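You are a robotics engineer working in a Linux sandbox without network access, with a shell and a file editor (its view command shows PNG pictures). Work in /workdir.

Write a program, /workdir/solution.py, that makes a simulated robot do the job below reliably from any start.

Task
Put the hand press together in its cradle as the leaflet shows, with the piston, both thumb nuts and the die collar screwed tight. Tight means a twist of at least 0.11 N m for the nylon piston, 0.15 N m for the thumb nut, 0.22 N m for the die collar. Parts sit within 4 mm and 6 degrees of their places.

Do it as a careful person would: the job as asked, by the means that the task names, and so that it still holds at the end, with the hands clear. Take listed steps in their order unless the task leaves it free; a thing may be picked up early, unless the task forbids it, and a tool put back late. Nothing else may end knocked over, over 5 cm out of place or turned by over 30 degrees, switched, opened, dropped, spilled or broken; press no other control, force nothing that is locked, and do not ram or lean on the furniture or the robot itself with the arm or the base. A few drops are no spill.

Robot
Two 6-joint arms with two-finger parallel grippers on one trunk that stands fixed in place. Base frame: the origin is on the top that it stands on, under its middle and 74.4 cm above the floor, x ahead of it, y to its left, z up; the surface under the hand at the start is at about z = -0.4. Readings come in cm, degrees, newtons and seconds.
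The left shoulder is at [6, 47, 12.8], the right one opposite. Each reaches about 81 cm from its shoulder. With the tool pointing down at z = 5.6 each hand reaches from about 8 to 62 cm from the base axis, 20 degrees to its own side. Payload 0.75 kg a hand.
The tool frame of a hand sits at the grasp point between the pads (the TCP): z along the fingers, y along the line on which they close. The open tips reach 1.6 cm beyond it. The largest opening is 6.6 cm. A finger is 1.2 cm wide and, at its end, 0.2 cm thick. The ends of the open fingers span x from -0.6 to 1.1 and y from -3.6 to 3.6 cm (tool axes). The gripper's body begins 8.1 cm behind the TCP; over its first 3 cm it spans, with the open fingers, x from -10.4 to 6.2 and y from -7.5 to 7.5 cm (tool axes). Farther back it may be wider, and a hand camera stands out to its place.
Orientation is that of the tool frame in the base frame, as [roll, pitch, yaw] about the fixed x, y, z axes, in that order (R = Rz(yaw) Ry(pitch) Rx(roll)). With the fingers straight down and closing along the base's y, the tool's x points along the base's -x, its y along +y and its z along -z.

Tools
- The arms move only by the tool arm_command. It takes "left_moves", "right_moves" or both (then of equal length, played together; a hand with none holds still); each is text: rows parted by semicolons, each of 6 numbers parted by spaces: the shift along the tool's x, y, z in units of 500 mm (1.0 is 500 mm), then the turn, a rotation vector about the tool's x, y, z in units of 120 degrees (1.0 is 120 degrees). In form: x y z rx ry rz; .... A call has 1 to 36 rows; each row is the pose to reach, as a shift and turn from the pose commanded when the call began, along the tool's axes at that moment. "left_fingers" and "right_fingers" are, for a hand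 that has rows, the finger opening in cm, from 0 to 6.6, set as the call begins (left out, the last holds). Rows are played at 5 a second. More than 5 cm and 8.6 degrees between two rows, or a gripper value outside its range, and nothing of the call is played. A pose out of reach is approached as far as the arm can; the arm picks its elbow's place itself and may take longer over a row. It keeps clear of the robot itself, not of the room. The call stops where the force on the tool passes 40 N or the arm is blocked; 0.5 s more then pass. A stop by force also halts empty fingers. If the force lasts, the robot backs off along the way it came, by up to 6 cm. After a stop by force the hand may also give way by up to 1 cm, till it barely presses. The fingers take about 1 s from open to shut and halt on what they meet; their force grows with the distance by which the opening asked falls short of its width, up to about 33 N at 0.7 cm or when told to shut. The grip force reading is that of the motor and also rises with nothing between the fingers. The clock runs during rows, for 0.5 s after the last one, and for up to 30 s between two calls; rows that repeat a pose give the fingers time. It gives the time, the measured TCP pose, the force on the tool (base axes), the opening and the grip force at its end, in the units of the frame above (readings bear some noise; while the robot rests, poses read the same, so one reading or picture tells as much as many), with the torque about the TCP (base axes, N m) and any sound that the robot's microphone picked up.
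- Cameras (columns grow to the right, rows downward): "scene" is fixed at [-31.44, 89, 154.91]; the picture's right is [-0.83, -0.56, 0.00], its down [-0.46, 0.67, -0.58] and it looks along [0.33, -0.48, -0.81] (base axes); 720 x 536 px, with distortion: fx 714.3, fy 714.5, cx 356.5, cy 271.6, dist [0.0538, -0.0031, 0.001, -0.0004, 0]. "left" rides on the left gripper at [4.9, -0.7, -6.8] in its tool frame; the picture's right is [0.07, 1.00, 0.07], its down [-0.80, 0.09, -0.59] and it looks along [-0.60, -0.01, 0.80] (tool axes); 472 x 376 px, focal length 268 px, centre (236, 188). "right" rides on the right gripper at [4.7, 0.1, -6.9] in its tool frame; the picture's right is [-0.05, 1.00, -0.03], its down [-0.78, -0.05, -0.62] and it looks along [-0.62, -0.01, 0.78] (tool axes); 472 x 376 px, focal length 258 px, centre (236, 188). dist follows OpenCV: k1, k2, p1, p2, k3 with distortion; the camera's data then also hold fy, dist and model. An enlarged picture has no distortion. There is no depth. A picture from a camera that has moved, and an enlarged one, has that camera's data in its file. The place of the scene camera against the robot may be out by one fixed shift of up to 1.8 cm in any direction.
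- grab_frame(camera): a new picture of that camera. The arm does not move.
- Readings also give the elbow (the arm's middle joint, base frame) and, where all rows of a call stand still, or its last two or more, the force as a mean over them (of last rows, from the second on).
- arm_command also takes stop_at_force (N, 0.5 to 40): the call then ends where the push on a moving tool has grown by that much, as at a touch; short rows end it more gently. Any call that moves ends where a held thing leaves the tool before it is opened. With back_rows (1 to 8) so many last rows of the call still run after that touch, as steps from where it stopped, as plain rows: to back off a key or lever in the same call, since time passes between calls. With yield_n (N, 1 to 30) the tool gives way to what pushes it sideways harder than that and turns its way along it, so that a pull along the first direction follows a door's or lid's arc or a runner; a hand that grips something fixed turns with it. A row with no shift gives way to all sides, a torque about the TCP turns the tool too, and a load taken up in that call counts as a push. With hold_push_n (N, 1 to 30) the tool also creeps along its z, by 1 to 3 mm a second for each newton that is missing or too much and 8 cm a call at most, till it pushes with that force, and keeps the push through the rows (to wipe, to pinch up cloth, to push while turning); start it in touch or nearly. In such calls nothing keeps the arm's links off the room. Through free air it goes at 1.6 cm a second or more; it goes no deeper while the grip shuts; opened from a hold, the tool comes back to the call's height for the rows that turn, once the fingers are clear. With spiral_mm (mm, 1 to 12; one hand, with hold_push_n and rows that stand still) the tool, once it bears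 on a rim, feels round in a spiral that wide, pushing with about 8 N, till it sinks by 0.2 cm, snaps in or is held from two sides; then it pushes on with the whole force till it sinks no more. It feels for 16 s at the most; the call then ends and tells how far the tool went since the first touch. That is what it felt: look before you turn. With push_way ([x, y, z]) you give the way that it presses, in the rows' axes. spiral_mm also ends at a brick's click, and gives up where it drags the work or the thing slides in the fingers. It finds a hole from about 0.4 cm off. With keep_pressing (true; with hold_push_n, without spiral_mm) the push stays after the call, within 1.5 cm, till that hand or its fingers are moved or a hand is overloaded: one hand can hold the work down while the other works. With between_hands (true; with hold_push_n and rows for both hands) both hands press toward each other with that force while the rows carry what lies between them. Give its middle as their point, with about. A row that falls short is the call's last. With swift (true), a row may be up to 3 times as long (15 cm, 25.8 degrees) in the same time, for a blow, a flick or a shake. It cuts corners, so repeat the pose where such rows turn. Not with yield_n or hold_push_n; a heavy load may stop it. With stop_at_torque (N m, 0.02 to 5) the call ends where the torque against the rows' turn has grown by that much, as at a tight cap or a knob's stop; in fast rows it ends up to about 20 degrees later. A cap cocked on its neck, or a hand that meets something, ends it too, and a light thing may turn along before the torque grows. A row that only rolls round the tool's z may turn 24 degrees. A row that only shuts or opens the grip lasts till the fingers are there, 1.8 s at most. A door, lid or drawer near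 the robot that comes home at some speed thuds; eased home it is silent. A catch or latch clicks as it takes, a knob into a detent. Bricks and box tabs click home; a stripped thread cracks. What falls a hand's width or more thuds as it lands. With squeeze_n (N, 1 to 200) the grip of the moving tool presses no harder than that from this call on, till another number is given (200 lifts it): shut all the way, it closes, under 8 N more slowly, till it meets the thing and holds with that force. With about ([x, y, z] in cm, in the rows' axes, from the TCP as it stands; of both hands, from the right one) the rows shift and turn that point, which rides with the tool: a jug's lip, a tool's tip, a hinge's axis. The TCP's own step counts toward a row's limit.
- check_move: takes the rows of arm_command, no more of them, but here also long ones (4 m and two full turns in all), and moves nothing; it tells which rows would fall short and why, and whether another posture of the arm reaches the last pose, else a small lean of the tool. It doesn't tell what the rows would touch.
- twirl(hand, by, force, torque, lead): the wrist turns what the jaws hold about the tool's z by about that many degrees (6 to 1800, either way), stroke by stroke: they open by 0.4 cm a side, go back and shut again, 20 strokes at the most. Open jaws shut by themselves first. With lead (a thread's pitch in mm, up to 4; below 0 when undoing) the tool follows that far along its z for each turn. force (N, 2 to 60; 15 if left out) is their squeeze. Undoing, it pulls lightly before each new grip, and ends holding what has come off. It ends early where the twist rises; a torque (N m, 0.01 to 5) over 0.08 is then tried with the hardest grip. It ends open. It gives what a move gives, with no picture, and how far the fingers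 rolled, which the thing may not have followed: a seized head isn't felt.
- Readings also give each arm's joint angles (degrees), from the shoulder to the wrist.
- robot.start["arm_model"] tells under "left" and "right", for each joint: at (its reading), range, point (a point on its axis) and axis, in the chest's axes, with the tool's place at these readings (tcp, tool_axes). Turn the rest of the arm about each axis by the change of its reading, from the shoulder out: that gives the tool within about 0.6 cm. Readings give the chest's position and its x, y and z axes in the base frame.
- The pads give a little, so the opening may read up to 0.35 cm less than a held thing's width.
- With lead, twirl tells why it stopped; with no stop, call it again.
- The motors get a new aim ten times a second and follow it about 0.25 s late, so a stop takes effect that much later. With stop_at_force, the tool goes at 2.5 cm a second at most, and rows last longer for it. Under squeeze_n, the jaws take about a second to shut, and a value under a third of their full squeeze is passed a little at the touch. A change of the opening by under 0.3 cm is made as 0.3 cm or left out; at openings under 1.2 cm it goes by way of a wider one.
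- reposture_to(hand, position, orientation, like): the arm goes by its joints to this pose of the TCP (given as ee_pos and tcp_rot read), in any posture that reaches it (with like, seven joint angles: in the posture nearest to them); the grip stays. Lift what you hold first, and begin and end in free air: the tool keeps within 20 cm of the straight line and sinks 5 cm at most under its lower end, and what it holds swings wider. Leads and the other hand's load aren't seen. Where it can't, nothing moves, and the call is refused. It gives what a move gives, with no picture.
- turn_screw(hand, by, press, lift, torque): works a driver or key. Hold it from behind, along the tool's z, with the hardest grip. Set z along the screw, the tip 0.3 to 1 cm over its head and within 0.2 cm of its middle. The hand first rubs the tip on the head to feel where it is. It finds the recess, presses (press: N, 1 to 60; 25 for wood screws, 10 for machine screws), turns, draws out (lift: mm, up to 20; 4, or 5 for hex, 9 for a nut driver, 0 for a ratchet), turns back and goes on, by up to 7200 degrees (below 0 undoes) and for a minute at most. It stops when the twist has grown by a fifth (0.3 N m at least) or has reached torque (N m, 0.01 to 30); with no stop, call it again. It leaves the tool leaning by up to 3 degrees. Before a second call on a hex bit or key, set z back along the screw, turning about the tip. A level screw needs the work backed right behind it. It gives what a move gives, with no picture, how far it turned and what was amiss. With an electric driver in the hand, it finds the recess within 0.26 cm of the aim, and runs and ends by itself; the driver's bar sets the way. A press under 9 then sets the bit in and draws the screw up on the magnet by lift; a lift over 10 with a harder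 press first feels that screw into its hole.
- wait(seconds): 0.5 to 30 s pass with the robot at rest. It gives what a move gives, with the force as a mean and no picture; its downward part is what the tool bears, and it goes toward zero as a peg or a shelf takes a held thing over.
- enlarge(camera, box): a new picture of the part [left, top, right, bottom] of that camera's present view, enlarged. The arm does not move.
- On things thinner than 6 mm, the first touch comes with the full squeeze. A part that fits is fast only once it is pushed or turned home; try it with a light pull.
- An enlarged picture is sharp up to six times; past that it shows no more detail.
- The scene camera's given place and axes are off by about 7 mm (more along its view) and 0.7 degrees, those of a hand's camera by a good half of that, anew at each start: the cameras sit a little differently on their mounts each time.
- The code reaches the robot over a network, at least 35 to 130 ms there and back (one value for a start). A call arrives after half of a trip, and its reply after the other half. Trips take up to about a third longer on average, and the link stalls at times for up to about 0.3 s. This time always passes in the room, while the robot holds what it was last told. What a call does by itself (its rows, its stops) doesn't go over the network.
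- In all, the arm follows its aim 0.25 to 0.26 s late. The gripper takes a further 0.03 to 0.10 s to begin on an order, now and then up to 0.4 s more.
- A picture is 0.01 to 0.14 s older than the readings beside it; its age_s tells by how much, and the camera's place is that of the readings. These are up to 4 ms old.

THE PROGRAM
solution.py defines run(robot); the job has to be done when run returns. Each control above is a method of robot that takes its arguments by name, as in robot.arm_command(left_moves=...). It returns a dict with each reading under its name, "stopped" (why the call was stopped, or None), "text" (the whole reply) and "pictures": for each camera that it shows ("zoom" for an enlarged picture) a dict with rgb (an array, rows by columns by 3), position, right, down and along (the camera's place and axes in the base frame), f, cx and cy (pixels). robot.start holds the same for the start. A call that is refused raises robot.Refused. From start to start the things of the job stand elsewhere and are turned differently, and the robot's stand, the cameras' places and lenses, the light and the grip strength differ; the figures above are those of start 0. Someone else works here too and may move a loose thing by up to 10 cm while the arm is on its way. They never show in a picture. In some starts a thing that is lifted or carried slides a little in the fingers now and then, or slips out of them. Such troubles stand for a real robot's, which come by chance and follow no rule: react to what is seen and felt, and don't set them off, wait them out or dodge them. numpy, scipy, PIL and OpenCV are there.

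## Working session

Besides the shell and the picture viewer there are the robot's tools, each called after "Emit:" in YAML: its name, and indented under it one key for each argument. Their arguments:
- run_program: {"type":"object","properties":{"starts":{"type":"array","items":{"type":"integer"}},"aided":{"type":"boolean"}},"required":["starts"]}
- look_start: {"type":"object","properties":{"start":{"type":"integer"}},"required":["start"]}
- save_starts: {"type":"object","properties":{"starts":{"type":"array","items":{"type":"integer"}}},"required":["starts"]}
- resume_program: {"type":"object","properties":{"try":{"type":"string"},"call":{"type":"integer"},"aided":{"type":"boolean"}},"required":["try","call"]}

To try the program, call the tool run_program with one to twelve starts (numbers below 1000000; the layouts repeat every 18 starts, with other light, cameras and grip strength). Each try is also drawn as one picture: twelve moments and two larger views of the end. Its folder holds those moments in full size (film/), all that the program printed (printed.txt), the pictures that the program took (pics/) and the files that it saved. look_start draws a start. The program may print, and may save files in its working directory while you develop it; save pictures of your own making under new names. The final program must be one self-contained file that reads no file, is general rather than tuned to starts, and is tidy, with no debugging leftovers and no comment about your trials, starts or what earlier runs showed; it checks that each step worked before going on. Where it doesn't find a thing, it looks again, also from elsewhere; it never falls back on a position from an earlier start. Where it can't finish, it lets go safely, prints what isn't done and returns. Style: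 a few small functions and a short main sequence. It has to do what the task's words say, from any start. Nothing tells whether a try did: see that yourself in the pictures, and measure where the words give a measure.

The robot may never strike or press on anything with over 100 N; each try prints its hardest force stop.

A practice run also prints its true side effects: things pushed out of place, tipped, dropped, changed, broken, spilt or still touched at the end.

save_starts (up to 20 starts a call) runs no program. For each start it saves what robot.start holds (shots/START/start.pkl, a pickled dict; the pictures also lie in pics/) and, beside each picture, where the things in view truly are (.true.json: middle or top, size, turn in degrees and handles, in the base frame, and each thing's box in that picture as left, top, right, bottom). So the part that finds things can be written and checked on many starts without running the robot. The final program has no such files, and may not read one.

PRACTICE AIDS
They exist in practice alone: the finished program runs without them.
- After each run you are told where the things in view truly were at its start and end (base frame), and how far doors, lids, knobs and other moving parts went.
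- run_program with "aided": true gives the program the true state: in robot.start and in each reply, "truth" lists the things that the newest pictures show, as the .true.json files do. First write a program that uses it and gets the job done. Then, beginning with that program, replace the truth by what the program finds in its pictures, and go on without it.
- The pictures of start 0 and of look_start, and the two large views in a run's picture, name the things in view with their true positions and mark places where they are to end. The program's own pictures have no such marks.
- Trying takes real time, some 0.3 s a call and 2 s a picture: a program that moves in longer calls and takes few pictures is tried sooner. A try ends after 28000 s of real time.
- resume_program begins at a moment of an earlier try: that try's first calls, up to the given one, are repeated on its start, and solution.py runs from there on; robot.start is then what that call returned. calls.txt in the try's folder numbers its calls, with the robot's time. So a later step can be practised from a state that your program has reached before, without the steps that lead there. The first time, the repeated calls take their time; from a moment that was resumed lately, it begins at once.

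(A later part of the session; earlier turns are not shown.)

```bash
cd /workdir && cat src/60_moving.py src/65_looking.py src/70_planning.py
```

```text
# ---------------------------------------------------------------- moving about

class Bench:
    """The two arms, the height of the bench top and what stands on it."""

    def __init__(self, robot):
        self.arms = [Arm(robot, "right"), Arm(robot, "left")]
        self.active = None
        self.table = 0.0
        self.fixtures, self.parts, self.press = [], [], []
        self.grips_tried = []

    def nearest_arms(self, thing):
        return sorted(self.arms, key=lambda arm: norm(thing.middle - arm.pivots[0]))

    def on_press(self, thing):
        return thing in self.press or (abs(self.press[0].inner(thing.middle) - 10 * UP) < (7, 2, 5.8)).all()

    def distances(self, points, ignored=None):
        """How far each point is from the nearest thing, up to 6 cm. Tall things get a wider berth."""
        least = np.full(len(points), 6.0)
        for thing in self.fixtures + self.parts:
            inner = thing.inner(points)
            near = (abs(inner - thing.shape.middle) < thing.shape.half + 6).all(1)
            if thing is not ignored and near.any():
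                berth = 1.5 if thing.shape.half[2] > 10 else 0
                least[near] = np.minimum(least[near], thing.shape.distance(inner[near]) * thing.size - berth)
        return least

    def room(self, arm, *poses):
        """The least clearance of the hand and its load at these tool poses."""
        body = hand_points(WIDE)
        if arm.load:
            body = np.vstack([hand_points(arm.opening), apply(arm.held, arm.load.shape.points[::4] * arm.load.size)])
        points = np.vstack([apply(T, body) for T in poses])
        return min(self.distances(points, arm.load).min(), points[:, 2].min() - self.table)


def withdraw(bench, arm):
    """Straight up, till the hand and its load are clear."""
    for _ in range(3):
        poses = [raised(arm.tool, height) for height in range(13)]
        if bench.room(arm, poses[0]) > 1.5:
            return
        room = [min(bench.room(arm, T), 2) if arm.solve(T, spare=3) is not None else -9 for T in poses]
        arm.move(poses[np.argmax(np.round(room, 1))], pace=0.8)


def lifted(arm, T, height, aside):
    """The pose at this height or above, drawn toward the middle of the arm's range till it is in reach."""
    inward = unit(np.r_[(28, 25 * arm.sign) - T[:2, 3], 0])
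    poses = (moved(T, UP * max(0, height - T[2, 3]) + pull * inward) for pull in range(aside, 25, 2))
    return next((U for U in poses if arm.solve(U, spare=4) is not None), None)


def crossing(bench, arm, target):
    """The two ends of the lowest clear way from above the tool to above the target."""
    need, ways = min(2.5, bench.room(arm, arm.tool, target) - 0.3), []
    for aside, height in itertools.product((0, 6, 12), (0, 9, 13, 17, 21, 25, 30)):
        A, B = (lifted(arm, T, height, aside) for T in (arm.tool, target))
        if A is not None and B is not None:
            across = arm.route(*(arm.solve(T, spare=0) + arm.errors[:6] for T in (A, B)))
            ways.append((bench.room(arm, *line(arm.tool, A, 2), *across, *line(B, target, 2)), A, B))
            if ways[-1][0] >= need:
                return A, B
    room, A, B = max(ways, key=lambda way: way[0], default=(-9, None, None))
    if room < need - 1:
        raise Trouble(f"the {arm.side} arm has no clear way")
    return A, B


def park(bench, arm):
    go(bench, arm, pose((24, 44 * arm.sign, 26), DOWN))
    bench.active = None


def go(bench, arm, target):
    """Through free air to a tool pose, once the other arm is out of the way. An empty hand opens wide."""
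    if bench.active not in (None, arm):
        park(bench, bench.active)
    bench.active = arm
    withdraw(bench, arm)
    A, B = crossing(bench, arm, target)
    if gap(arm.tool, A) > 0.5:
        arm.move(A)
    joints = arm.solve(B, spare=0)
    if abs(joints - arm.joints)[:5].max() < 3 and arm.opening > WIDE - 0.3:
        arm.roll(-arm.sign * joints[5] - arm.wrist)
    else:
        arm.travel(joints, None if arm.load else WIDE)
    if gap(arm.tool, target) > 1:
        arm.move(target)


# ---------------------------------------------------------------- looking

# Tool poses over an arm's own side of the bench: x, y and z, then yaw, roll and pitch.
LOOKOUTS = [(24, 45, 25, 30, 0, 12), (33, 45, 19, 60, 12, 0), (42, 46, 24, -20, -12, 5), (40, 42, 20, 45, 0, -12),
            (27, 40, 18, -60, 0, -12), (22, 36, 27, 0, 15, 15), (38, 32, 18, -10, -15, -10), (30, 28, 26, -75, 0, 10),
            (19, 24, 20, 10, -15, 0), (33, 16, 24, 50, 12, 8), (27, 10, 18, -80, 15, -10), (18, 8, 24, -10, 0, 12),
            (26, 0, 19, 30, -12, 0), (33, 6, 20, -35, 10, -15), (30, 20, 22, 100, 0, 0)]
WHOLE_BENCH = (0, -72), (74, 72)
SMALL_PARTS = ("barrel", "piston", "collar", "nut", "nut", "die")
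GLIMPSED = 0.28


def scan(bench, near=None):
    """Wide views of the whole bench, or the few that best show one place."""
    stands = [(arm, pose((x, arm.sign * y, z), rz(arm.sign * yaw) @ rx(arm.sign * roll) @ ry(pitch) @ DOWN))
              for arm in bench.arms for x, y, z, yaw, roll, pitch in LOOKOUTS]
    stands = [(arm, T) for arm, T in stands if arm.solve(T, spare=3) is not None and bench.room(arm, T) > 2]
    if near is not None:
        order = np.argsort([norm(apply(T, (-8, 0, T[2, 3])) - near) for _, T in stands])
        stands = [stands[k] for k in sorted(order[:7])]
    views = []
    for arm, T in stands:
        go(bench, arm, T)
        views.append(arm.wide_view())
    return views


def survey(bench):
    """Calibrates the arms and finds everything on the bench."""
    for arm in bench.arms[::-1]:
        park(bench, arm)
    views = scan(bench)
    table = bench.table = calibrate(bench.arms, views)
    chart = Map(views, *WHOLE_BENCH, 0.45)
    parts = [search("cradle", None, [table], chart, [])]
    size = parts[0].size
    for name in ("dark bar", "pale bar"):
        parts.append(search(name, size, [table, table + 2], chart, parts))
    dark, pale = parts[1].pose, parts[2].pose
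    along = dark[:3, 0] + pale[:3, 0] * np.sign(dark[:3, 0] @ pale[:3, 0])
    fixtures = [Thing("robot", pose(UP * table), 1),
                Thing("rack", pose(np.r_[(dark + pale)[:2, 3] / 2, table], rz(heading(along))), 1)]
    for name in ("leaflet", "board"):
        fixtures.append(search(name, size if name == "board" else 1, [table], chart, parts + fixtures[1:]))
    chart = Map(views, fixtures[-1].middle[:2] - 27, fixtures[-1].middle[:2] + 27, 0.15)
    for name in SMALL_PARTS:
        parts.append(search(name, size, [table, table + 0.8], chart, parts + fixtures[::2]))
    bench.fixtures, bench.parts, bench.press = fixtures, parts, parts[:1]


def viewpoints(bench, arm, thing):
    """Up to three tool poses from which the hand's camera sees the thing from different sides."""
    top = thing.outer(thing.shape.corners)[:, 2].max()
    over = np.r_[thing.middle[:2], max(top + 4, thing.middle[2] + 0.75 * thing.radius)]
    for turns in ((-120, -90, -150, -60, -35), (0, 15, -15), (120, 90, 150, 60, 35)):
        poses = (pose(over + UP * rise, rz(arm.bearing(over) + np.copysign(1, arm.wrist) * turn) @ DOWN) @ pose((back, 0, 0))
                 for back in (0, 4, 8, 12) for rise in (0, 3, 6) for turn in turns)
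        yield from itertools.islice((T for T in poses if arm.solve(T) is not None and bench.room(arm, T) > 2), 1)


def inspect(bench, arm, thing, support=None):
    """Measures a thing from close by, after what it rests on, and tells whether it showed."""
    views = {other: [] for other in (support, thing) if other}
    for T in list(viewpoints(bench, arm, thing)):
        go(bench, arm, T)
        for other in views:
            views[other].append(arm.view_of(other))
    for other in views:
        seen = measured(bench, other, views[other], other.name in SMALL_PARTS and not bench.on_press(other))
        if not other.doubts(seen):
            update(bench, other, seen.pose)
    return not thing.doubts(seen)


def measured(bench, thing, views, any_way_up=False):
    """The thing fitted to close views. A loose part may lie in another way than it seemed to."""
    others = [other for other in bench.parts
              if other is not thing and norm(other.middle - thing.middle) < other.radius + thing.radius + 3]
    lean = 1 if thing in bench.press else 8
    terms = views, [0.5, 0.5, 0.3, lean, lean, lean, 0.001], [0.8, 0.5, 0.3, 0.2, 0.15, 0.15]
    best = fit(thing, *terms, others)
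    if best.match < 0.55:
        best = improved(best, [moved(thing.pose, 0.8 * rz(a)[:, 0]) for a in range(0, 360, 45)], *terms, others=others)
    if any_way_up and (best.match < 0.6 or tilt(best.pose) > 5 and thing.name != "piston"):
        guesses = guesses_for(thing.name, thing.size, [thing.bottom])
        best = improved(best, [moved(guess.pose, best.middle * (1, 1, 0)) for guess in guesses], *terms, others=others)
    return best


def update(bench, thing, T):
    """Takes note of a thing's pose. What has been put together moves as one."""
    if thing not in bench.press:
        thing.pose = T
        return
    change = pose((T - thing.pose)[:3, 3]) if thing.name in ROUND else T @ inv(thing.pose)
    for part in list(filter(bench.on_press, bench.parts)):
        part.pose = change @ part.pose


def glimpse(bench, arm, thing, leeway):
    """Checks from where the hand is that a thing is still in its place, and returns it as seen."""
    seen = measured(bench, thing, [arm.view_of(thing)])
    if seen.match < GLIMPSED or norm((seen.middle - thing.middle)[:2]) > leeway:
        raise Trouble(f"the {thing.name} has moved")
    return seen


def seek(bench, thing, everywhere):
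    """Searches for a thing around the place where it was last seen, or over the whole bench."""
    known, floors = bench.fixtures[::2], [bench.table]
    if thing not in bench.press:
        known += [other for other in bench.parts if other is not thing and other.name in SMALL_PARTS]
        floors = bench.table + np.array([0, 0.8, 2, 2.74 * thing.size])
    views = scan(bench, None if everywhere else thing.middle)
    reach = 16 + thing.radius
    corners = WHOLE_BENCH if everywhere else (thing.middle[:2] - reach, thing.middle[:2] + reach)
    chart = Map(views, *corners, 0.15 if thing.name in SMALL_PARTS else 0.45)
    seen = search(thing.name, thing.size, floors, chart, known)
    if not thing.doubts(seen):
        update(bench, thing, seen.pose)


def find(bench, arm, thing, support=None):
    """Measures a thing. If it has gone it is searched for, and the caller has to plan anew."""
    if inspect(bench, arm, thing, support):
        thing.misses = 0
        return
    cradle, everywhere = bench.press[0], thing.misses % 2 == 1
    if thing is cradle or bench.on_press(thing) and not inspect(bench, arm, cradle):
        seek(bench, cradle, everywhere)
    elif thing not in bench.press:
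        seek(bench, thing, everywhere)
    thing.misses += 1
    raise Trouble(f"the {thing.name} was not where it was expected")


# ---------------------------------------------------------------- choosing grips and places

# The width between the fingers, the place of the grip on the part, and how far beyond the TCP it lies.
GRIPS = {"pale bar": (2.2, (8.7, 0, 0.62), 1.1), "dark bar": (2.2, (8.7, 0, 0.62), 1.1),
         "piston": (2.18, (0, 0, 5), 0.6), "barrel": (2.9, (0, 0, 4.8), 0.3), "nut": (2.14, (0, 0, 0.95), 1.1),
         "die": (2.84, (0, 0, 0.7), 1.2), "collar": (3.84, (0, 0, 0.85), 1.0)}
PAD_X = 0.33
HOVER = 2.5


def width(part):
    return GRIPS[part.name][0] * part.size


def grips(part, leans=(0,), shifts=(0,)):
    """Tool poses in the part's frame. Some of them have the fingers level, however the part lies."""
    _, place, depth = GRIPS[part.name]
    spins = (0, 180) if place[0] else heading(part.pose[2]) + np.arange(0, 360, 30)
    return [pose(turn=rz(spin)) @ pose((place + UP * shift) * part.size, ry(lean) @ rx(180)) @ pose((-PAD_X, 0, -depth))
            for lean in leans for spin in spins for shift in shifts]


def ranked(options, cost):
    """The options that can be done, the easiest first."""
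    costs = [cost(option) for option in options]
    return [options[k] for k in np.argsort(costs) if costs[k] < np.inf]


def cramp(tool, room):
    """A cost for the clearances of the hand's points; infinite where it would hit something or lie too flat."""
    room = room - (np.arange(len(room)) < len(PALM))
    if room.min() < -0.15 or tool[2, 2] > -0.35:
        return np.inf
    return (np.minimum(room - 0.8, 0) ** 2).sum() + 2 * (1 + tool[2, 2]) + (180 - tilt(tool)) / 30


def strain(bench, arm, part, T, grip, rise=HOVER + 2):
    """How awkward it is to come down with this grip to the part at the pose T."""
    tool = T @ grip
    joints = arm.solve(tool) if tool[2, 2] < 0 else None
    if joints is None or arm.solve(raised(tool, rise), spare=5) is None:
        return np.inf
    points, floor = apply(tool, hand_points(width(part) + 1)), min(bench.table, part.at(T).bottom)
    room = np.minimum.reduce([bench.distances(points + UP * h, part) for h in (0, 2)] + [points[:, 2] - floor])
    posture = 30 * max(0, arm.stretch(raised(tool, rise)) - 0.86) + abs(joints[3]) / 100 + abs(joints[5]) / 300
    return cramp(tool, room) + posture + 2 * sum(gap(tool, tried) < 1 for tried in bench.grips_tried)


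def seat_strain(bench, arm, step, seat, grip):
    return strain(bench, arm, step.part, raised(seat, step.rest), grip, step.entry - step.rest + HOVER)


def builder_for(bench, step):
    """The arm that is to bring the part to its seat. Passing the part over is worth it for an easier reach."""
    def cost(arm):
        easiest = min(seat_strain(bench, arm, step, seat, grip) for seat in step.seats()[:2] for grip in grips(step.part))
        return easiest + 1.5 * bench.nearest_arms(step.part).index(arm)

    arms = ranked(bench.arms, cost)
    if not arms:
        raise Trouble(f"neither arm reaches the seat of the {step.part.name}")
    return arms[0]


def mounting_grip(bench, arm, step, T):
    """The easiest grip with which the arm takes the part from the pose T to its seat, if there is one."""
    for grip in ranked(grips(step.part.at(T)), lambda grip: strain(bench, arm, step.part, T, grip)):
        if any(seat_strain(bench, arm, step, seat, grip) < np.inf for seat in step.seats()) and arm.allows(T @ grip):
            return grip
    return None


def resting_poses(bench, part, grip):
    """How this grip can leave the part on the bench: upright, nearly so or on its side. Pairs of cost and pose."""
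    poses = [resting(part.name, part.size, rot(unit(grip[:3, 1] * (1, 1, 0)) * angle), bench.table).pose
             for angle in (0, -14, 14, -90, 90)]
    hand = hand_points(width(part))
    options = [(tilt(T) / 2 + cramp(T @ grip, apply(T @ grip, hand)[:, 2] - bench.table), T) for T in poses]
    return ranked(options, lambda option: option[0])


def staging_grips(bench, arm, part, T):
    """The grips with which the arm can take the part from the pose T and set it down again, the best first."""
    def cost(grip):
        taking = strain(bench, arm, part, T, grip) if abs((T @ grip)[2, 1]) < 0.3 else np.inf
        rests = resting_poses(bench, part, grip) if taking < np.inf else []
        return taking + rests[0][0] if rests else np.inf

    leans = [0] + [side * lean for lean in (20, 35, 45, 55, 65, 90, 125, 135, 145) for side in (1, -1)]
    shifts = (0, -1.2, -2.4) if part.name == "piston" else (0,)
    options = ranked(grips(part.at(T), leans if part.name in SMALL_PARTS else [0], shifts), cost)
    return (grip for grip in options if arm.allows(T @ grip))


def free_place(bench, arm, taker, part, grip, suits):
    """A pose for the part on the bare bench that the arm reaches with this grip and that suits the next taker."""
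    spots = np.mgrid[12:48:3, -42:43:3, 0:1].reshape(3, -1).T
    room = bench.distances(spots + UP * bench.table, part)
    used = sum(norm((spots - tried[:3, 3])[:, :2], axis=1) < 5 for tried in bench.grips_tried)
    for _, rest in resting_poses(bench, part, grip):
        stretch = sum(np.maximum(abs(norm(spots - a.pivots[0], axis=1) - 33) - 10, 0) ** 2
                      for a in (arm, taker if tilt(rest) < 45 else arm))
        order = np.argsort(norm(spots - part.middle, axis=1) / 20 + stretch / 40 + used - room)
        for spot, yaw in itertools.product(spots[order[room[order] > 3]][:40], (0, 30, -30, 60, -60, 90, -90, 130, -130)):
            T = pose(spot, rz(arm.bearing(spot) + yaw + 90 - heading((rest @ grip)[:3, 1]))) @ rest
            if (bench.distances(apply(T, part.shape.points[::4] * part.size), part).min() > 2.5
                    and strain(bench, arm, part, T, grip, rise=8) < np.inf and arm.allows(T @ grip) and suits(T)):
                return T
    return None
```

```bash
cd /workdir && cat src/75_handling.py src/80_assembly.py; cat dev/trace.py; cat mk.sh dev/p.sh
```

```text
# ---------------------------------------------------------------- handling

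def check_load(arm):
    """Measures how the part sits in the hand, and returns by how much that has changed."""
    part = arm.load
    if arm.opening < 0.5:
        raise Trouble(f"the {part.name} is not in the {arm.side} hand")
    pad = arm.tool @ pose((PAD_X, 0, GRIPS[part.name][2]))
    terms = [arm.view_of(part)], [0.15, 0.05, 0.1, 0.7, 4, 1, 0.001], [0.6, 0.4, 0.2, 0.15, 0.15]
    seen = fit(part, *terms, frame=pad)
    if seen.match < (0.55 if part.name in ROUND else 0.8):
        slips = [pose(turn=ry(side * angle)) for side in (1, -1) for angle in (2, 4, 8, 13, 20, 30)]
        slips += [pose(0.6 * ry(angle)[:, 0]) for angle in range(0, 360, 45)]
        seen = improved(seen, [pad @ slip @ inv(pad) @ part.pose for slip in slips], *terms, frame=pad)
    change = norm(seen.pose[:3, 3] - part.pose[:3, 3])
    part.pose, part.match, arm.held = seen.pose, seen.match, inv(arm.tool) @ seen.pose
    return change


def sink(arm, depth, force=9):
    """Slowly straight down, by this much or till the tool is held up. Tells whether it got there."""
    goal, lag = arm.tool[2, 3] - depth, 0
    while (left := arm.tool[2, 3] - goal) > 0.05:
        before, step = arm.tool, np.clip(left, 0.15, 0.4 if arm.push < 7 else 0.2)
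        arm.follow(line(before, raised(before, -step), 0.21))
        short = step - before[2, 3] + arm.tool[2, 3]
        lag += short
        if arm.push > (force if short > step / 2 else 34) or lag > 1 + force / 5:
            return False
    return True


def relax(arm):
    """Takes the pressure off a tool that is held up, without lifting it."""
    for _ in range(15):
        if arm.push > 4:
            arm.move(raised(arm.tool, 0.1 + arm.push / 50), pace=0.2)


def stir(arm):
    """A small spiral, out and back in, which lets a hole find the rim under it."""
    arm.follow([moved(arm.tool, 0.4 * np.sin(np.pi * k / 32) * rz(45 * k)[:, 0]) for k in range(33)])


def home_in(arm, target, tip, tolerance=0.05):
    """Comes down to a tool pose, again and again with a corrected aim, till this point of the tool is in place."""
    start = moved(target, 2 * UP + unit(np.cross(UP, target[:3, 3] - arm.pivots[0])))
    run_up = [start] * 2 + line(start, raised(target, 1.6), 0.3) + line(raised(target, 1.6), target, 0.2)
    arm.move(raised(target, 0.6), pace=0.4)
    arm.move(target, pace=0.2)
    for attempt in range(10):
        miss, turn = apply(arm.tool, tip) - apply(target, tip), rotvec(arm.tool @ inv(target))
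        if max(norm(miss[:2]), abs(miss[2]) / 5, abs(turn[2]) / 10) < tolerance * (1 + attempt / 10):
            return
        arm.follow([moved(target, miss * (0.7 if attempt else 0), turn / 2, apply(target, tip))] + run_up)


def pick(bench, arm, part, grip):
    tool, pad = part.pose @ grip, (PAD_X, 0, GRIPS[part.name][2])
    bench.grips_tried.append(tool)
    go(bench, arm, raised(tool, HOVER + 2))
    arm.grip(width(part) + 1)
    home_in(arm, raised(tool, HOVER + 0.3), pad, 0.13)
    glimpse(bench, arm, part, 0.4)
    sink(arm, (apply(arm.tool, pad) - apply(tool, pad))[2])
    miss = apply(arm.tool, pad) - apply(tool, pad)
    if norm(miss[:2]) > 0.45 or miss[2] > 0.25:
        raise Trouble(f"the fingers did not get round the {part.name}")
    relax(arm)
    arm.grip(0)
    arm.load, arm.held = part, inv(arm.tool) @ part.pose
    arm.held[1, 3] -= (arm.held @ grip)[1, 3]
    withdraw(bench, arm)
    check_load(arm)


def release(bench, arm):
    relax(arm)
    part, arm.load = arm.load, None
    arm.grip(max(arm.opening, width(part)) + 0.8)
    withdraw(bench, arm)


def set_down(bench, arm, taker, suits):
    """Leaves the part in the hand on the bare bench."""
    part = arm.load
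    place = free_place(bench, arm, taker, part, inv(arm.held), suits)
    if place is None:
        raise Trouble(f"there is no place for the {part.name}")
    go(bench, arm, raised(place @ inv(arm.held), HOVER + 0.5))
    check_load(arm)
    arm.move(raised(place @ inv(arm.held), 1), pace=0.4)
    sink(arm, part.pose[2, 3] - place[2, 3] + 0.6)
    release(bench, arm)
    if tilt(place) < 45:
        upright = resting(part.name, part.size, rz(heading(part.pose[:3, 0])), bench.table).pose
        part.pose = moved(upright, part.middle * (1, 1, 0))


def lower(bench, arm, step, aside):
    """Tries to bring the part in the hand down onto its seat, and tells whether it went on."""
    seats = ranked(step.seats(), lambda seat: seat_strain(bench, arm, step, seat, inv(arm.held)))
    if not seats or abs(arm.opening - width(step.part)) > 0.55:
        raise Trouble(f"the {step.part.name} sits too awkwardly in the hand")
    aim = moved(seats[0], np.r_[aside, step.entry + 0.4])
    go(bench, arm, raised(aim @ inv(arm.held), HOVER - 0.4))
    check_load(arm)
    glimpse(bench, arm, bench.press[0], 1)
    home_in(arm, aim @ inv(arm.held), arm.held[:3, 3])
    if check_load(arm) > 0.1:
        return False
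    for height in sorted({max(step.entry - 1.5, step.rest), step.rest}, reverse=True):
        for stirs_left in (2, 1, 0):
            if sink(arm, step.height() - height + 0.15) or step.height() < height + 0.25 or not stirs_left:
                break
            stir(arm)
        check_load(arm)
        if step.height() > height + 0.35:
            return False
    return True


def square_up(arm, place):
    """Turns the part in the hand about its own axis, and levels it, to suit its place."""
    for _ in range(3):
        check_load(arm)
        T = arm.load.pose
        turn = rotvec(place @ inv(T))
        rise = np.cross(np.radians(turn), arm.tool[:3, 3] - T[:3, 3])[2]
        if abs(turn[2]) < 0.6 and abs(rise) < 0.25:
            return
        arm.settle(moved(arm.tool, UP * rise, UP * turn, T[:3, 3]), 0.06 + arm.load.radius / 200)


def mount(bench, arm, step):
    part = step.part
    for aside in ((0, 0), (0, 0), (0.13, 0), (-0.13, 0), (0, 0.13), (0, -0.13)):
        if lower(bench, arm, step, aside):
            place = min((raised(seat, step.rest) for seat in step.seats()), key=lambda T: gap(T, part.pose))
            if step.push_fit:
                arm.grip(0, squeeze=4)
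                stir(arm)
            if step.push_fit or part.name == "barrel":
                relax(arm)
                square_up(arm, place)
            release(bench, arm)
            part.pose = place
            return
    raise Trouble(f"the {part.name} does not go on")


def press_home(bench, arm, step):
    """Pushes the bar down with a fingertip on either side of the barrel."""
    bar = step.part
    yaw = arm.bearing(bar.middle) + wrapped(heading(bar.pose[:3, 1]) - arm.bearing(bar.middle), 180)
    tool = pose(bar.outer((0, 0, BAR)), rz(yaw) @ DOWN) @ pose((-PAD_X, 0, -2))
    go(bench, arm, raised(tool, 2))
    home_in(arm, tool, (PAD_X, 0, 1.6), 0.08)
    sink(arm, step.height() + 0.8, force=34)
    relax(arm)


def tighten(arm, enough):
    """Turns on in small steps with the hardest grip till the twist is enough, and returns the most that it felt."""
    def twist():
        arm.roll(2.9)
        return arm.twist

    idle = np.mean([twist() for _ in range(4)])
    arm.grip(0)
    twists, most = [twist() for _ in range(2)], 0
    while len(twists) < 11 and most < enough:
        twists.append(twist())
        most = max(most, np.median(twists[-3:]) - idle)
    return most


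def follow_thread(bench, arm, step, height):
    """Notes where the part stands between the open fingers, since the press may shift under the strokes."""
    part, place = step.part, GRIPS[step.part.name][1]
    part.pose = raised(step.seats()[0], max(height, 0))
    shift = glimpse(bench, arm, part, 0.7).outer(place) - part.outer(place)
    update(bench, step.base, moved(step.base.pose, shift * (1, 1, 0)))
    if norm(apply(inv(arm.tool), part.outer(place))[:2]) > 0.6:
        raise Trouble(f"the {part.name} is not between the fingers")
    return part.outer(place)


def screw(bench, arm, step):
    """Runs the part down its thread stroke by stroke till it resists, then tightens it."""
    part, (_, place, depth) = step.part, GRIPS[step.part.name]
    height, clear, centre = step.height(), width(part) + 0.8, part.outer(place)
    first, last, depth = -155, 155, depth - 0.5
    if step.offset[0]:
        # Beside the barrel, the fingers have room only while the gap between them faces it.
        first, last = wrapped(arm.bearing(centre) - heading(step.base.middle - centre), 180) + np.array([-35, 35])
        depth += 0.45
    tool = pose(centre + UP * depth, rz(arm.bearing(centre) - first) @ DOWN)
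    go(bench, arm, raised(tool, 5.5))
    arm.grip(clear)
    home_in(arm, raised(tool, 3.8), UP, 0.12)
    sink(arm, arm.tool[2, 3] - tool[2, 3])
    resisted, twists = False, [0, 0]
    while height > -0.5 and len(twists) < 14:
        tool[:3, 3] = follow_thread(bench, arm, step, height) + UP * depth
        arm.roll(first - arm.wrist)
        arm.nudge(moved(tool, turn=UP * rotvec(arm.tool @ inv(tool))[2]))
        try:
            if resisted:
                twists.append(tighten(arm, step.torque + 0.04))
                if twists[-1] > step.torque + 0.04 or min(twists[-3:]) > step.torque:
                    return
            arm.grip(0, squeeze=180 * step.torque)
            resisted = arm.roll(last - arm.wrist, pace=10, stop_at_torque=0.06 + 0.45 * step.torque)
        finally:
            arm.grip(clear)
        height -= step.pitch * (arm.wrist - first) / 360
    raise Trouble(f"the {part.name} does not come tight")


# ---------------------------------------------------------------- the job

class Step:
    """A part and its seat, which lies at an offset on a base.

    Coming down, the part first touches at the height `entry` above its seat and stops by itself at `rest`.
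    """

    def __init__(self, part, base, offset, entry, rest=0.0, pitch=0.0, torque=0.0, push_fit=False, support=None):
        self.part, self.base, self.offset = part, base, np.array(offset)
        self.support, self.engaged = support or base, False
        self.entry, self.rest = entry * part.size, rest * part.size
        self.pitch, self.torque, self.push_fit = pitch, torque, push_fit

    def seats(self):
        """The seated pose, in each of the turns that come to the same."""
        place = self.base.outer(self.offset + UP * self.entry / self.base.size) - UP * self.entry
        turns = range(0, 360, 30 if self.part.name in ROUND else 180)
        return [pose(place, rz(heading(self.base.pose[:3, 0]) + turn)) for turn in turns]

    def height(self):
        return self.part.pose[2, 3] - self.seats()[0][2, 3]

    def within(self, height):
        """Whether the part sits squarely over its seat, no higher than this."""
        T = inv(self.seats()[0]) @ self.part.pose
        in_line = self.part.name in ROUND or abs(wrapped(heading(T[:3, 0]), 180)) < (4 if self.push_fit and T[2, 3] < 5 else 1.3)
        level = tilt(T) < (8 if self.part.name in ROUND or height > 1 else 3)
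        return in_line and level and norm(T[:2, 3]) < 0.35 and -0.35 < T[2, 3] < height

    def begun(self):
        if self.engaged and norm((self.part.pose - self.seats()[0])[:2, 3]) < 1:
            return True
        return self.within(self.rest + 0.4 if self.pitch or self.push_fit else 0.25)


def leaflet_steps(bench):
    cradle, dark, pale, barrel, piston, collar, nut, other_nut, die = bench.parts
    return [Step(pale, cradle, (0, 0, 4.16), entry=4.92),
            Step(piston, pale, (0, 0, BAR), entry=1.26, rest=0.37, pitch=0.11, torque=0.11),
            Step(barrel, pale, (0, 0, BAR + 1.32), entry=5.3),
            Step(dark, barrel, (0, 0, 0.33), entry=5.91, rest=5.7, push_fit=True),
            Step(nut, barrel, (STUD_X, 0, BAR + 0.33), entry=1.18, rest=0.6, pitch=0.08, torque=0.15, support=dark),
            Step(other_nut, barrel, (-STUD_X, 0, BAR + 0.33), entry=1.18, rest=0.6, pitch=0.08, torque=0.15, support=dark),
            Step(die, barrel, (0, 0, 5.75), entry=0.49, rest=0.2, support=dark),
            Step(collar, die, (0, 0, -0.5), entry=1.9, rest=0.45, pitch=0.15, torque=0.22, support=dark)]


def stage(bench, arm, builder, step):
    """Sets the part where the builder can take it or, failing that, where it can be stood up."""
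    part = step.part

    def suits(T):
        if tilt(T) < 45:
            return all(mounting_grip(bench, builder, step, raised(T, height)) is not None for height in (4, 0))
        grip = next(staging_grips(bench, arm, part, T), None)
        return grip is not None and tilt(resting_poses(bench, part, grip)[0][1]) < 45

    find(bench, arm, part)
    for grip in itertools.islice(staging_grips(bench, arm, part, part.pose), 6):
        if free_place(bench, arm, builder, part, grip, suits) is not None:
            pick(bench, arm, part, grip)
            set_down(bench, arm, builder, suits)
            return
    raise Trouble(f"there is no way to take hold of the {part.name}")


def fetch(bench, step):
    """Brings the part to its seat or, where no one grip does that, to a better place on the bench."""
    part, builder = step.part, builder_for(bench, step)
    if mounting_grip(bench, builder, step, part.pose) is None:
        stage(bench, bench.nearest_arms(part)[0], builder, step)
        return
    find(bench, builder, step.base)
    find(bench, builder, part)
    grip = mounting_grip(bench, builder, step, part.pose)
    if grip is not None:
        pick(bench, builder, part, grip)
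        mount(bench, builder, step)


def finish(bench, step):
    """Presses or screws home a part that has been begun, and tells whether it is then seen in its seat."""
    arm = min(bench.arms, key=lambda arm: norm(step.part.middle - arm.pivots[0]) - 3 * (arm is bench.active))
    find(bench, arm, step.part, step.support)
    if step.pitch or step.push_fit:
        if not step.begun():
            return False
        step.engaged = True
        (screw if step.pitch else press_home)(bench, arm, step)
        step.part.pose = raised(step.part.pose, -step.height())
        find(bench, arm, step.part, step.support)
    return step.within(0.25)


def empty_hands(bench):
    """Sets down whatever a hand still holds."""
    for arm in bench.arms:
        if arm.load:
            arm.grip(0)
            if arm.opening > 0.5:
                set_down(bench, arm, arm, lambda T: True)
            else:
                arm.load.pose[2, 3] = bench.table
                release(bench, arm)


def install(bench, step, troubles):
    bench.grips_tried = []
    for _ in range(12):
        try:
            empty_hands(bench)
            if not step.begun():
                fetch(bench, step)
            if step.begun() and finish(bench, step):
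                bench.press.append(step.part)
                return
        except troubles as trouble:
            print(f"{step.part.name}: {trouble}")
    raise Trouble(f"the {step.part.name} could not be fitted")


def run(robot):
    bench, troubles = Bench(robot), (Trouble, robot.Refused)
    try:
        survey(bench)
        for step in leaflet_steps(bench):
            install(bench, step, troubles)
        print("The press is put together.")
    except troubles as trouble:
        left = [part.name for part in bench.parts if part not in bench.press]
        print(f"Stopped, as {trouble}. Not fitted: {', '.join(left) or 'all parts'}.")
    for tidy_up in (empty_hands, lambda bench: bench.active and park(bench, bench.active)):
        try:
            tidy_up(bench)
        except troubles as trouble:
            print(f"While clearing the hands: {trouble}.")
# ---- development tracing (appended to the build; not part of the final program)
import pickle as _pk, time as _time, os as _os, types as _types, traceback as _tb
np.set_printoptions(precision=2,suppress=True,linewidth=220)
_S=_types.SimpleNamespace(n=0,t=0,k=0,bench=None,truth=[],t0=_time.time(),robot=None)
def _v6(T): return np.r_[T[:3,3],rotvec(T)]
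import builtins as _bi, fcntl as _fc, ctypes as _ct, gc as _gc
def _say(*a): _bi.print('%4d %5.0f'%(_S.n,_S.t),*a,flush=True,file=open('trace.txt','a'))
def print(*a): _bi.print(_S.n,*[str(x)[:130] for x in a]); _say('!!',*a)
def _lock():
    if not _S.lock: _S.lock=open('/tmp/lock%d'%(_os.getpid()%2),'w'); _fc.flock(_S.lock,_fc.LOCK_EX)
def _unlock():
    _gc.collect(); _ct.CDLL('libc.so.6').malloc_trim(0)
    if _S.lock: _S.lock.close(); _S.lock=None
_S.lock=None; cv2.setNumThreads(1)
class _Proxy:
    def __init__(s,r,start=None): s._r=r; s.start=start or r.start; s.Refused=r.Refused
    def __getattr__(s,name):
        def call(**k):
            r=getattr(s._r,name)(**k); _S.n+=1; _S.t=r.get('t',_S.t)
            if r.get('truth'): _S.truth=r['truth']
            x=[l for l in r['text'].split('\n') if any(w in l.lower() for w in('sound','heard','short','reach','thud','crack','click'))]
            if name=='arm_command':
                side='left' if 'left_moves' in k else 'right'; rows=k[side+'_moves'].split(';')
                _dump('call',n=_S.n,t=_S.t,side=side,rows=len(rows),last=np.array(rows[-1].split(),float)*[50,50,50,120,120,120],opts={a:b for a,b in k.items() if 'moves' not in a},
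                      where=[f.name for f in _tb.extract_stack()[:-2] if f.name not in('_','<lambda>')][-4:],reply={a:b for a,b in r.items() if a.startswith(side) or a=='stopped'})
            if x and name not in('enlarge','check_move'): _say('      TEXT',' | '.join(x)[:200])
            return r
        return call
_WORD={'pale bar':'pale','dark bar':'dark','barrel':'barrel','die':'steel','piston':'piston','nut':'nut','collar':'collar','cradle':'cradle'}
def _true(th):
    ts=[t for t in _S.truth if _WORD.get(th.name,'?') in t['name']]
    if not ts: return ''
    t=min(ts,key=lambda t:norm(th.middle-t['centre'])); return 'true d%s tilt %s yaw %s'%(np.round(th.middle-t['centre'],1),t['tilt'],t['yaw'])
def _pack(v):
    return dict(side=v.arm.side,jpg=cv2.imencode('.jpg',v.rgb,[cv2.IMWRITE_JPEG_QUALITY,96,cv2.IMWRITE_JPEG_SAMPLING_FACTOR,cv2.IMWRITE_JPEG_SAMPLING_FACTOR_444])[1],**{k:getattr(v,k) for k in('joints','opening','read','lens')})
def _state():
    b=_S.bench; f=lambda L:[(t.name,t.pose.copy(),t.size,t.match) for t in L]
    return dict(n=_S.n,t=_S.t,errors=[a.errors for a in b.arms],table=b.table,fixtures=f(b.fixtures),parts=f(b.parts),press=[b.parts.index(p) for p in b.press],
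                active=b.active and b.arms.index(b.active),loads=[(a.load and b.parts.index(a.load),a.held) for a in b.arms],truth=_S.truth)
_LOG=[0,0]
def _dump(kind,**d):
    blob=_pk.dumps(dict(kind=kind,**d)); _LOG[1]+=len(blob)
    if _LOG[1]>30e6: _LOG[:]=_LOG[0]+1,len(blob)
    open('log%d.pkl'%_LOG[0],'ab').write(blob)
def _wrap(name):
    def deco(f):
        old=globals()[name]; globals()[name]=lambda *a,**k:f(old,*a,**k)
    return deco
_view_of=Arm.view_of
def _vo(arm,th): _S.view=_view_of(arm,th); return _S.view
Arm.view_of=_vo
@_wrap('scan')
def _(old,b,*a):
    _S.bench=b; v=old(b,*a); _dump('scan',views=[_pack(x) for x in v],state=_state()); _say('scan',len(v)); _unlock(); _lock(); return v
@_wrap('survey')
def _(old,b):
    _S.bench=b
    if _RESUME:
        st=_RESUME; _S.n=st['n']; b.table=st['table']; b.fixtures,b.parts=([Thing(*a) for a in st[k]] for k in('fixtures','parts')); b.press=[b.parts[k] for k in st['press']]
        b.active=None if st['active'] is None else b.arms[st['active']]
        for a,e,(l,h) in zip(b.arms,st['errors'],st['loads']): a.errors=e; a.take(_S.now); a.load=None if l is None else b.parts[l]; a.held=h
        return
    old(b); _unlock(); _say('survey table %.2f size %.3f real %.0f'%(b.table,b.parts[0].size,_time.time()-_S.t0),' | '.join('%s %.2f (%.0f,%.0f) t%.0f'%(t.name[:4],t.match,*t.middle[:2],tilt(t.pose)) for t in b.parts+b.fixtures[2:]))
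@_wrap('measured')
def _(old,b,th,views,*a):
    st=_state(); r=old(b,th,views,*a); _dump('measured',views=[_pack(x) for x in views],state=st,index=b.parts.index(th),result=(r.pose,r.match))
    _S.seen=r
    if _S.quiet: return r
    _say('   see',b.active.side[0],th.name,len(views),'m%.2f'%r.match,'at',r.middle,'moved',r.middle-th.middle,'tilt %.1f'%tilt(r.pose),_true(r)); return r
@_wrap('check_load')
def _(old,*a):
    arm=a[-1]; st=_state(); h=arm.held; r=old(*a); _dump('load',views=[_pack(_S.view)],state=st,index=_S.bench.parts.index(arm.load),result=(arm.load.pose,arm.load.match))
    _say('   hand',arm.load.name,'m%.2f'%arm.load.match,'open %.2f'%(arm.opening-width(arm.load)),'shift',apply(arm.held,arm.load.shape.middle)-apply(h,arm.load.shape.middle),'turn',np.round(rotvec(arm.held@inv(h)),1),_true(arm.load)); return r
@_wrap('home_in')
def _(old,arm,T,tip,*a):
    n=_S.n; r=old(arm,T,tip,*a); _say('   home',_S.n-n-2,apply(arm.tool,tip)-apply(T,tip),np.round(rotvec(arm.tool@inv(T)),1),'elbow %.0f'%arm.joints[2]); return r
@_wrap('sink')
def _(old,arm,d,*a,**k):
    T=arm.tool; r=old(arm,d,*a,**k); _say('   sink %.2f'%d,r,arm.tool[:3,3]-T[:3,3],'push %.0f'%arm.push); return r
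@_wrap('pick')
def _(old,b,arm,part,G):
    _say(' pick',arm.side,part.name,'lean %.0f'%(180-tilt(G)),'strain %.1f'%strain(b,arm,part,part.pose,G)); return old(b,arm,part,G)
@_wrap('set_down')
def _(old,b,arm,*a):
    p=arm.load; old(b,arm,*a); _say(' set down',p.name,p.middle)
@_wrap('lower')
def _(old,b,arm,step,*a):
    r=old(b,arm,step,*a); _say(' lower',step.part.name,r,'height %.2f'%step.height()); return r
@_wrap('tighten')
def _(old,arm,need):
    tw=[]; roll=arm.roll
    def r(*a,**k): roll(*a,**k); tw.append(arm.twist)
    arm.roll=r
    try: res=old(arm,need)
    finally: del arm.roll
    _say(' tighten %.2f'%res,np.array(tw)); return res
@_wrap('finish')
def _(old,b,step):
    r=old(b,step); T=inv(step.seats()[0])@step.part.pose; _say(' finish',step.part.name,r,T[:3,3],'tilt %.1f yaw %.1f'%(tilt(T),wrapped(heading(T[:3,0]),180))); return r
for _n in('screw','press_home'):
    @_wrap(_n)
    def _(old,b,arm,step):
        T=inv(step.seats()[0])@step.part.pose; _say(' begun',step.part.name,T[:3,3],'tilt %.1f yaw %.1f'%(tilt(T),wrapped(heading(T[:3,0]),180))); return old(b,arm,step)
@_wrap('empty_hands')
def _(old,b):
    _dump('state',state=_state()); _say('attempt'); _S.tries+=1
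    if _S.tries>_TRIES: raise SystemError('dev abort')
    return old(b)
@_wrap('seek')
def _(old,b,th,*a):
    old(b,th,*a); _unlock(); _say(' seek',th.name,th.middle,'tilt %.0f'%tilt(th.pose),'m%.2f'%_S.found.match,_S.found.middle,_true(th))
@_wrap('search')
def _(old,*a):
    _S.found=old(*a); return _S.found
@_wrap('stir')
def _(old,arm):
    T=arm.tool; old(arm); _say('   stir',arm.tool[:3,3]-T[:3,3],'push %.0f'%arm.push)
@_wrap('follow_thread')
def _(old,b,arm,step,h):
    _S.quiet=True
    try: return old(b,arm,step,h)
    finally:
        _S.quiet=False; p=GRIPS[step.part.name][1]; _say('      stroke h%.2f m%.2f'%(h,_S.seen.match),_S.seen.outer(p),apply(inv(arm.tool),_S.seen.outer(p)),'w%.0f'%arm.wrist)
_S.quiet=False
@_wrap('install')
def _(old,b,step,*a):
    if step.part in b.press: return
    if _S.k>=_STEPS: raise Trouble('dev stop')
    _S.tries=0; _S.k+=1; _say('=====',step.part.name,'real %.0f'%(_time.time()-_S.t0)); return old(b,step,*a)
def _events(folder):
    import glob
    for f in sorted(glob.glob(folder+'/log*.pkl')):
        with open(f,'rb') as h:
            while h.peek(1): yield _pk.load(h)
_run=run; _RESUME=None; _STEPS=99; _TRIES=6; _S.tries=0; _FROM=None
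def run(robot):
    global _RESUME
    start=None
    if _FROM:
        ev=[e for e in _events('/workdir/runs/'+_FROM[0]) if e['kind'] in('start','state','measured')]; start=ev[0]['start']; _RESUME=[e['state'] for e in ev[1:] if e['state']['n']==_FROM[1]][0]
        _S.now=robot.wait(seconds=.5); _RESUME['n']+=1
    p=_Proxy(robot,start); _dump('start',start=p.start)
    try: _run(p)
    except SystemError: print('DEV ABORT')
    except Exception: _tb.print_exc()
    import resource; print('end real %.0f cpu %.0f rss %.0f'%(_time.time()-_S.t0,_time.process_time(),resource.getrusage(0).ru_maxrss/1e3))
#!/bin/bash
# ./mk.sh ['python lines']  -> solution.py = src + dev/trace.py + lines   (e.g. "_STEPS=2; _FROM=('031_start126',412)")
cd /workdir; (cat dev/trace.py; echo "$1") > /tmp/extra.py; python3 build.py /tmp/extra.py
#!/bin/bash
# p.sh run from to   (compact printed log by call number)
f=$(ls /workdir/runs/$1*/trace.txt 2>/dev/null || ls /workdir/runs/$1*/printed.txt)
awk -v a=${2:-0} -v b=${3:-99999} '{if($1+0>0)n=$1+0; if(n>=a&&n<=b)print}' $f | sed 's/ true d/ d/; s/  */ /g; s/\[ /[/g; s/ \]/]/g; s/-0\. /0 /g; s/\b0\././g; s/; the commanded pose.*//' | cut -c1-${W:-150}
```

```bash
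cd /workdir && grep -n "=====" runs/039_start170/trace.txt; W=150 dev/p.sh 039_start170 1780 | head -120
```

```text
3: 158   171 ===== pale bar real 500
82: 529   586 ===== piston real 977
123: 736   923 ===== barrel real 1291
155: 867  1095 ===== dark bar real 1481
182:1039  1264 ===== nut real 1698
261:1490  1910 ===== nut real 2464
1784 2354 stroke h0.58 m0.75 [25.29 2.88 9.18] [-.11 -.03 1.2] w55
1790 2363 stroke h0.56 m0.76 [25.31 2.83 9.19] [-.03 -.03 1.22] w54
1795 2371 stroke h0.55 m0.72 [25.3 2.83 9.17] [-.1 .01 1.22] w55
1800 2379 stroke h0.53 m0.78 [25.29 2.82 9.16] [-.07 -.02 1.23] w55
1806 2388 stroke h0.52 m0.76 [25.34 2.81 9.16] [-.05 -.05 1.27] w54
1812 2397 stroke h0.50 m0.77 [25.3 2.86 9.12] [.14 -.07 1.26] w54
1818 2406 stroke h0.49 m0.79 [25.3 2.85 9.14] [0 -.04 1.11] w54
1823 2414 stroke h0.47 m0.77 [25.29 2.83 9.12] [-.09 -.03 1.02] w55
1829 2422 stroke h0.47 m0.73 [25.34 2.87 9.15] [-.04 .02 .99] w2
1840 2436 tighten .23 [.03 .03 .04 .01 .08 .13 .17 .26 .27]
1863 2450 see l dark bar 3 m0.69 at [24.96 7.73 7.59] moved [-.09 -.09 .01] tilt .8 d[0 -.2 -.2] tilt 0 yaw 93.0
1863 2450 see l nut 3 m0.61 at [25.33 2.85 8.9] moved [.1 .07 .39] tilt 1.8 d[-.1 -.2 -.2] tilt 0 yaw 84.0
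1863 2450 finish nut False [.04 -.11 .39] tilt 1.8 yaw 3.0
1863 2450 attempt
1883 2460 see l dark bar 3 m0.69 at [24.96 7.72 7.59] moved [. -.01 -.] tilt 1.0 d[0 -.2 -.2] tilt 0 yaw 93.0
1883 2460 see l nut 3 m0.59 at [25.33 2.85 8.91] moved [-.01 .01 .01] tilt 1.7 d[-.1 -.2 -.2] tilt 0 yaw 84.0
1883 2460 begun nut [.09 -.08 .4] tilt 1.7 yaw 5.6
1887 2469 home 0 [.05 -.01 -.15] [-.1 . -.1] elbow 71
1897 2481 sink 3.65 True [-.04 -.02 -3.79] push 3
1898 2481 stroke h0.40 m0.68 [25.35 2.79 9.09] [-.02 . .94] w-15
1906 2491 stroke h0.39 m0.66 [25.32 2.84 9.1] [0 .01 .93] w8
1918 2506 tighten .29 [0 .03 .05 .04 -.02 .04 .09 .16 .34 .32]
1941 2521 see l dark bar 3 m0.68 at [24.98 7.72 7.6] moved [-.07 -.07 .01] tilt 1.3 d[0 -.2 -.2] tilt 0 yaw 93.0
1941 2521 see l nut 3 m0.65 at [25.35 2.84 8.91] moved [.09 .07 .4] tilt 1.1 d[-.1 -.2 -.2] tilt 0 yaw 82.0
1941 2521 finish nut False [.05 -.09 .4] tilt 1.1 yaw .2
1941 2521 attempt
1961 2531 see l dark bar 3 m0.67 at [24.95 7.72 7.57] moved [-.03 -.01 -.02] tilt 1.4 d[-.1 -.2 -.2] tilt 0 yaw 93.0
1961 2531 see l nut 3 m0.62 at [25.31 2.84 8.88] moved [-.02 . -.01] tilt 1.3 d[-.1 -.2 -.2] tilt 0 yaw 82.0
1961 2531 begun nut [.06 -.07 .39] tilt 1.3 yaw .3
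1968 2552 home 3 [-.01 -.01 -.14] [.4 .2 .] elbow 70
1978 2565 sink 3.66 True [-.09 -.05 -3.61] push 3
1979 2565 stroke h0.39 m0.68 [25.34 2.76 9.02] [-.08 .1 1.16] w-15
1985 2572 stroke h0.38 m0.64 [25.33 2.84 9.06] [-.09 . .94] w10
1998 2589 tighten .22 [.02 .03 .05 .04 -.03 .04 .06 .14 .26 .29]
2021 2603 see l dark bar 3 m0.66 at [24.98 7.71 7.59] moved [-.06 -.08 .02] tilt 1.4 d[0 -.2 -.2] tilt 0 yaw 93.0
2021 2603 see l nut 3 m0.59 at [25.34 2.83 8.92] moved [.08 .08 .41] tilt 1.2 d[-.1 -.2 -.2] tilt 0 yaw 81.0
2021 2603 finish nut False [.08 -.07 .41] tilt 1.2 yaw 1.9
2021 2603 attempt
2042 2614 see l dark bar 3 m0.66 at [24.97 7.71 7.61] moved [-.01 0 .02] tilt 1.3 d[0 -.2 -.2] tilt 0 yaw 93.0
2042 2614 see l nut 3 m0.62 at [25.33 2.84 8.93] moved [.01 . -.02] tilt 1.9 d[-.1 -.2 -.2] tilt 0 yaw 81.0
2042 2614 begun nut [.08 -.07 .4] tilt 1.9 yaw 3.0
2046 2623 home 0 [.01 .01 -.02] [-.2 -.1 .1] elbow 71
2057 2636 sink 3.78 True [. -.1 -3.79] push 3
2058 2636 stroke h0.40 m0.70 [25.34 2.77 9.07] [.03 .01 1.1] w-15
2063 2643 stroke h0.39 m0.72 [25.33 2.82 9.12] [.04 .01 .96] w9
2076 2660 tighten .23 [-.02 . .03 .05 .06 .04 -.13 .05 .19 .25 .38]
2099 2674 see l dark bar 3 m0.69 at [24.95 7.73 7.6] moved [-.11 -.05 -.01] tilt 1.5 d[-.1 -.2 -.2] tilt 0 yaw 93.0
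2099 2674 see l nut 3 m0.59 at [25.33 2.84 8.9] moved [.09 .07 .38] tilt 1.7 d[-.1 -.2 -.2] tilt 0 yaw 79.0
2099 2674 finish nut False [.05 -.08 .38] tilt 1.7 yaw .4
2099 2674 attempt
2119 2684 see l dark bar 3 m0.68 at [24.95 7.72 7.61] moved [0 -.01 .01] tilt 1.3 d[-.1 -.2 -.2] tilt 0 yaw 93.0
2119 2684 see l nut 3 m0.63 at [25.32 2.84 8.91] moved [.01 .01 .] tilt 1.6 d[-.1 -.2 -.2] tilt 0 yaw 79.0
2119 2684 begun nut [.06 -.1 .38] tilt 1.6 yaw -4.1
2123 2693 home 0 [-.05 -.05 -.01] [-.5 -.2 -.2] elbow 71
2133 2706 sink 3.79 True [.08 -.05 -3.76] push 3
2134 2706 stroke h0.38 m0.69 [25.32 2.81 9.09] [.07 .01 1.11] w-15
2139 2712 stroke h0.38 m0.72 [25.35 2.83 9.11] [.04 .02 .9] w12
2153 2730 tighten .22 [0 -.02 .03 .01 .08 .07 -.06 .06 .14 .23 .29]
2176 2744 see l dark bar 3 m0.67 at [24.96 7.71 7.57] moved [-.1 -.08 -.04] tilt 1.1 d[0 -.2 -.2] tilt 0 yaw 93.0
2176 2744 see l nut 3 m0.61 at [25.34 2.83 8.88] moved [.09 .08 .39] tilt 1.4 d[-.1 -.2 -.2] tilt 0 yaw 78.0
2176 2744 finish nut False [.07 -.12 .39] tilt 1.4 yaw 6.7
2176 2744 attempt
2196 2754 see l dark bar 3 m0.68 at [24.95 7.71 7.59] moved [-.01 . .01] tilt 1.2 d[-.1 -.2 -.2] tilt 0 yaw 93.0
2196 2754 see l nut 3 m0.63 at [25.32 2.84 8.87] moved [0 . -.02] tilt 1.6 d[-.1 -.2 -.2] tilt 0 yaw 78.0
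2196 2754 begun nut [.06 -.09 .36] tilt 1.6 yaw 6.8
2200 2763 home 0 [.02 -.01 -.16] [-.1 -.1 -.1] elbow 71
2210 2775 sink 3.64 True [-.09 -.08 -3.65] push 4
2211 2775 stroke h0.36 m0.73 [25.32 2.77 9.05] [-.03 .08 1.07] w-15
2217 2782 stroke h0.36 m0.69 [25.34 2.83 9.06] [-.07 .03 .83] w-10
2232 2801 tighten .31 [-.03 .03 -.01 -.01 .15 .02 .03 .02 .13 .19 .3 .36]
2255 2815 see l dark bar 3 m0.67 at [24.96 7.71 7.61] moved [-.11 -.07 .02] tilt .8 d[0 -.2 -.2] tilt 0 yaw 93.0
2255 2815 see l nut 3 m0.62 at [25.34 2.82 8.91] moved [.11 .07 .37] tilt 1.2 d[-.1 -.2 -.2] tilt 0 yaw 78.0
2255 2815 finish nut False [.05 -.12 .37] tilt 1.2 yaw .2
2255 2815 attempt
2276 2826 see l dark bar 3 m0.68 at [24.95 7.71 7.6] moved [-.01 .01 -.01] tilt 1.1 d[-.1 -.2 -.2] tilt 0 yaw 93.0
2276 2826 see l nut 3 m0.62 at [25.32 2.84 8.92] moved [-.02 .01 .03] tilt 1.2 d[-.1 -.2 -.2] tilt 0 yaw 78.0
2276 2826 begun nut [.06 -.1 .41] tilt 1.2 yaw -2.9
2280 2835 home 0 [.03 -.05 -.01] [-.2 -.1 -.] elbow 71
2291 2848 sink 3.79 True [. .05 -3.9] push 2
2292 2848 stroke h0.41 m0.70 [25.33 2.79 9.04] [-.02 -.04 1.03] w-15
2298 2855 stroke h0.40 m0.70 [25.37 2.82 9.08] [-.14 .06 .87] w-10
2314 2876 tighten .35 [-.01 .01 .04 .01 -.01 .05 .01 .02 .1 .2 .2 .36 .38]
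2337 2889 see l dark bar 3 m0.68 at [24.96 7.74 7.59] moved [-.13 -.04 -.] tilt .6 d[0 -.2 -.2] tilt 0 yaw 93.0
2337 2889 see l nut 3 m0.61 at [25.34 2.84 8.92] moved [.1 .06 .41] tilt 1.3 d[-.1 -.2 -.2] tilt 0 yaw 77.0
2337 2889 finish nut False [.04 -.12 .41] tilt 1.3 yaw 1.3
2337 2889 attempt
2337 2889 !! DEV ABORT
2337 2889 !! end real 3511 cpu 96 rss 437
```

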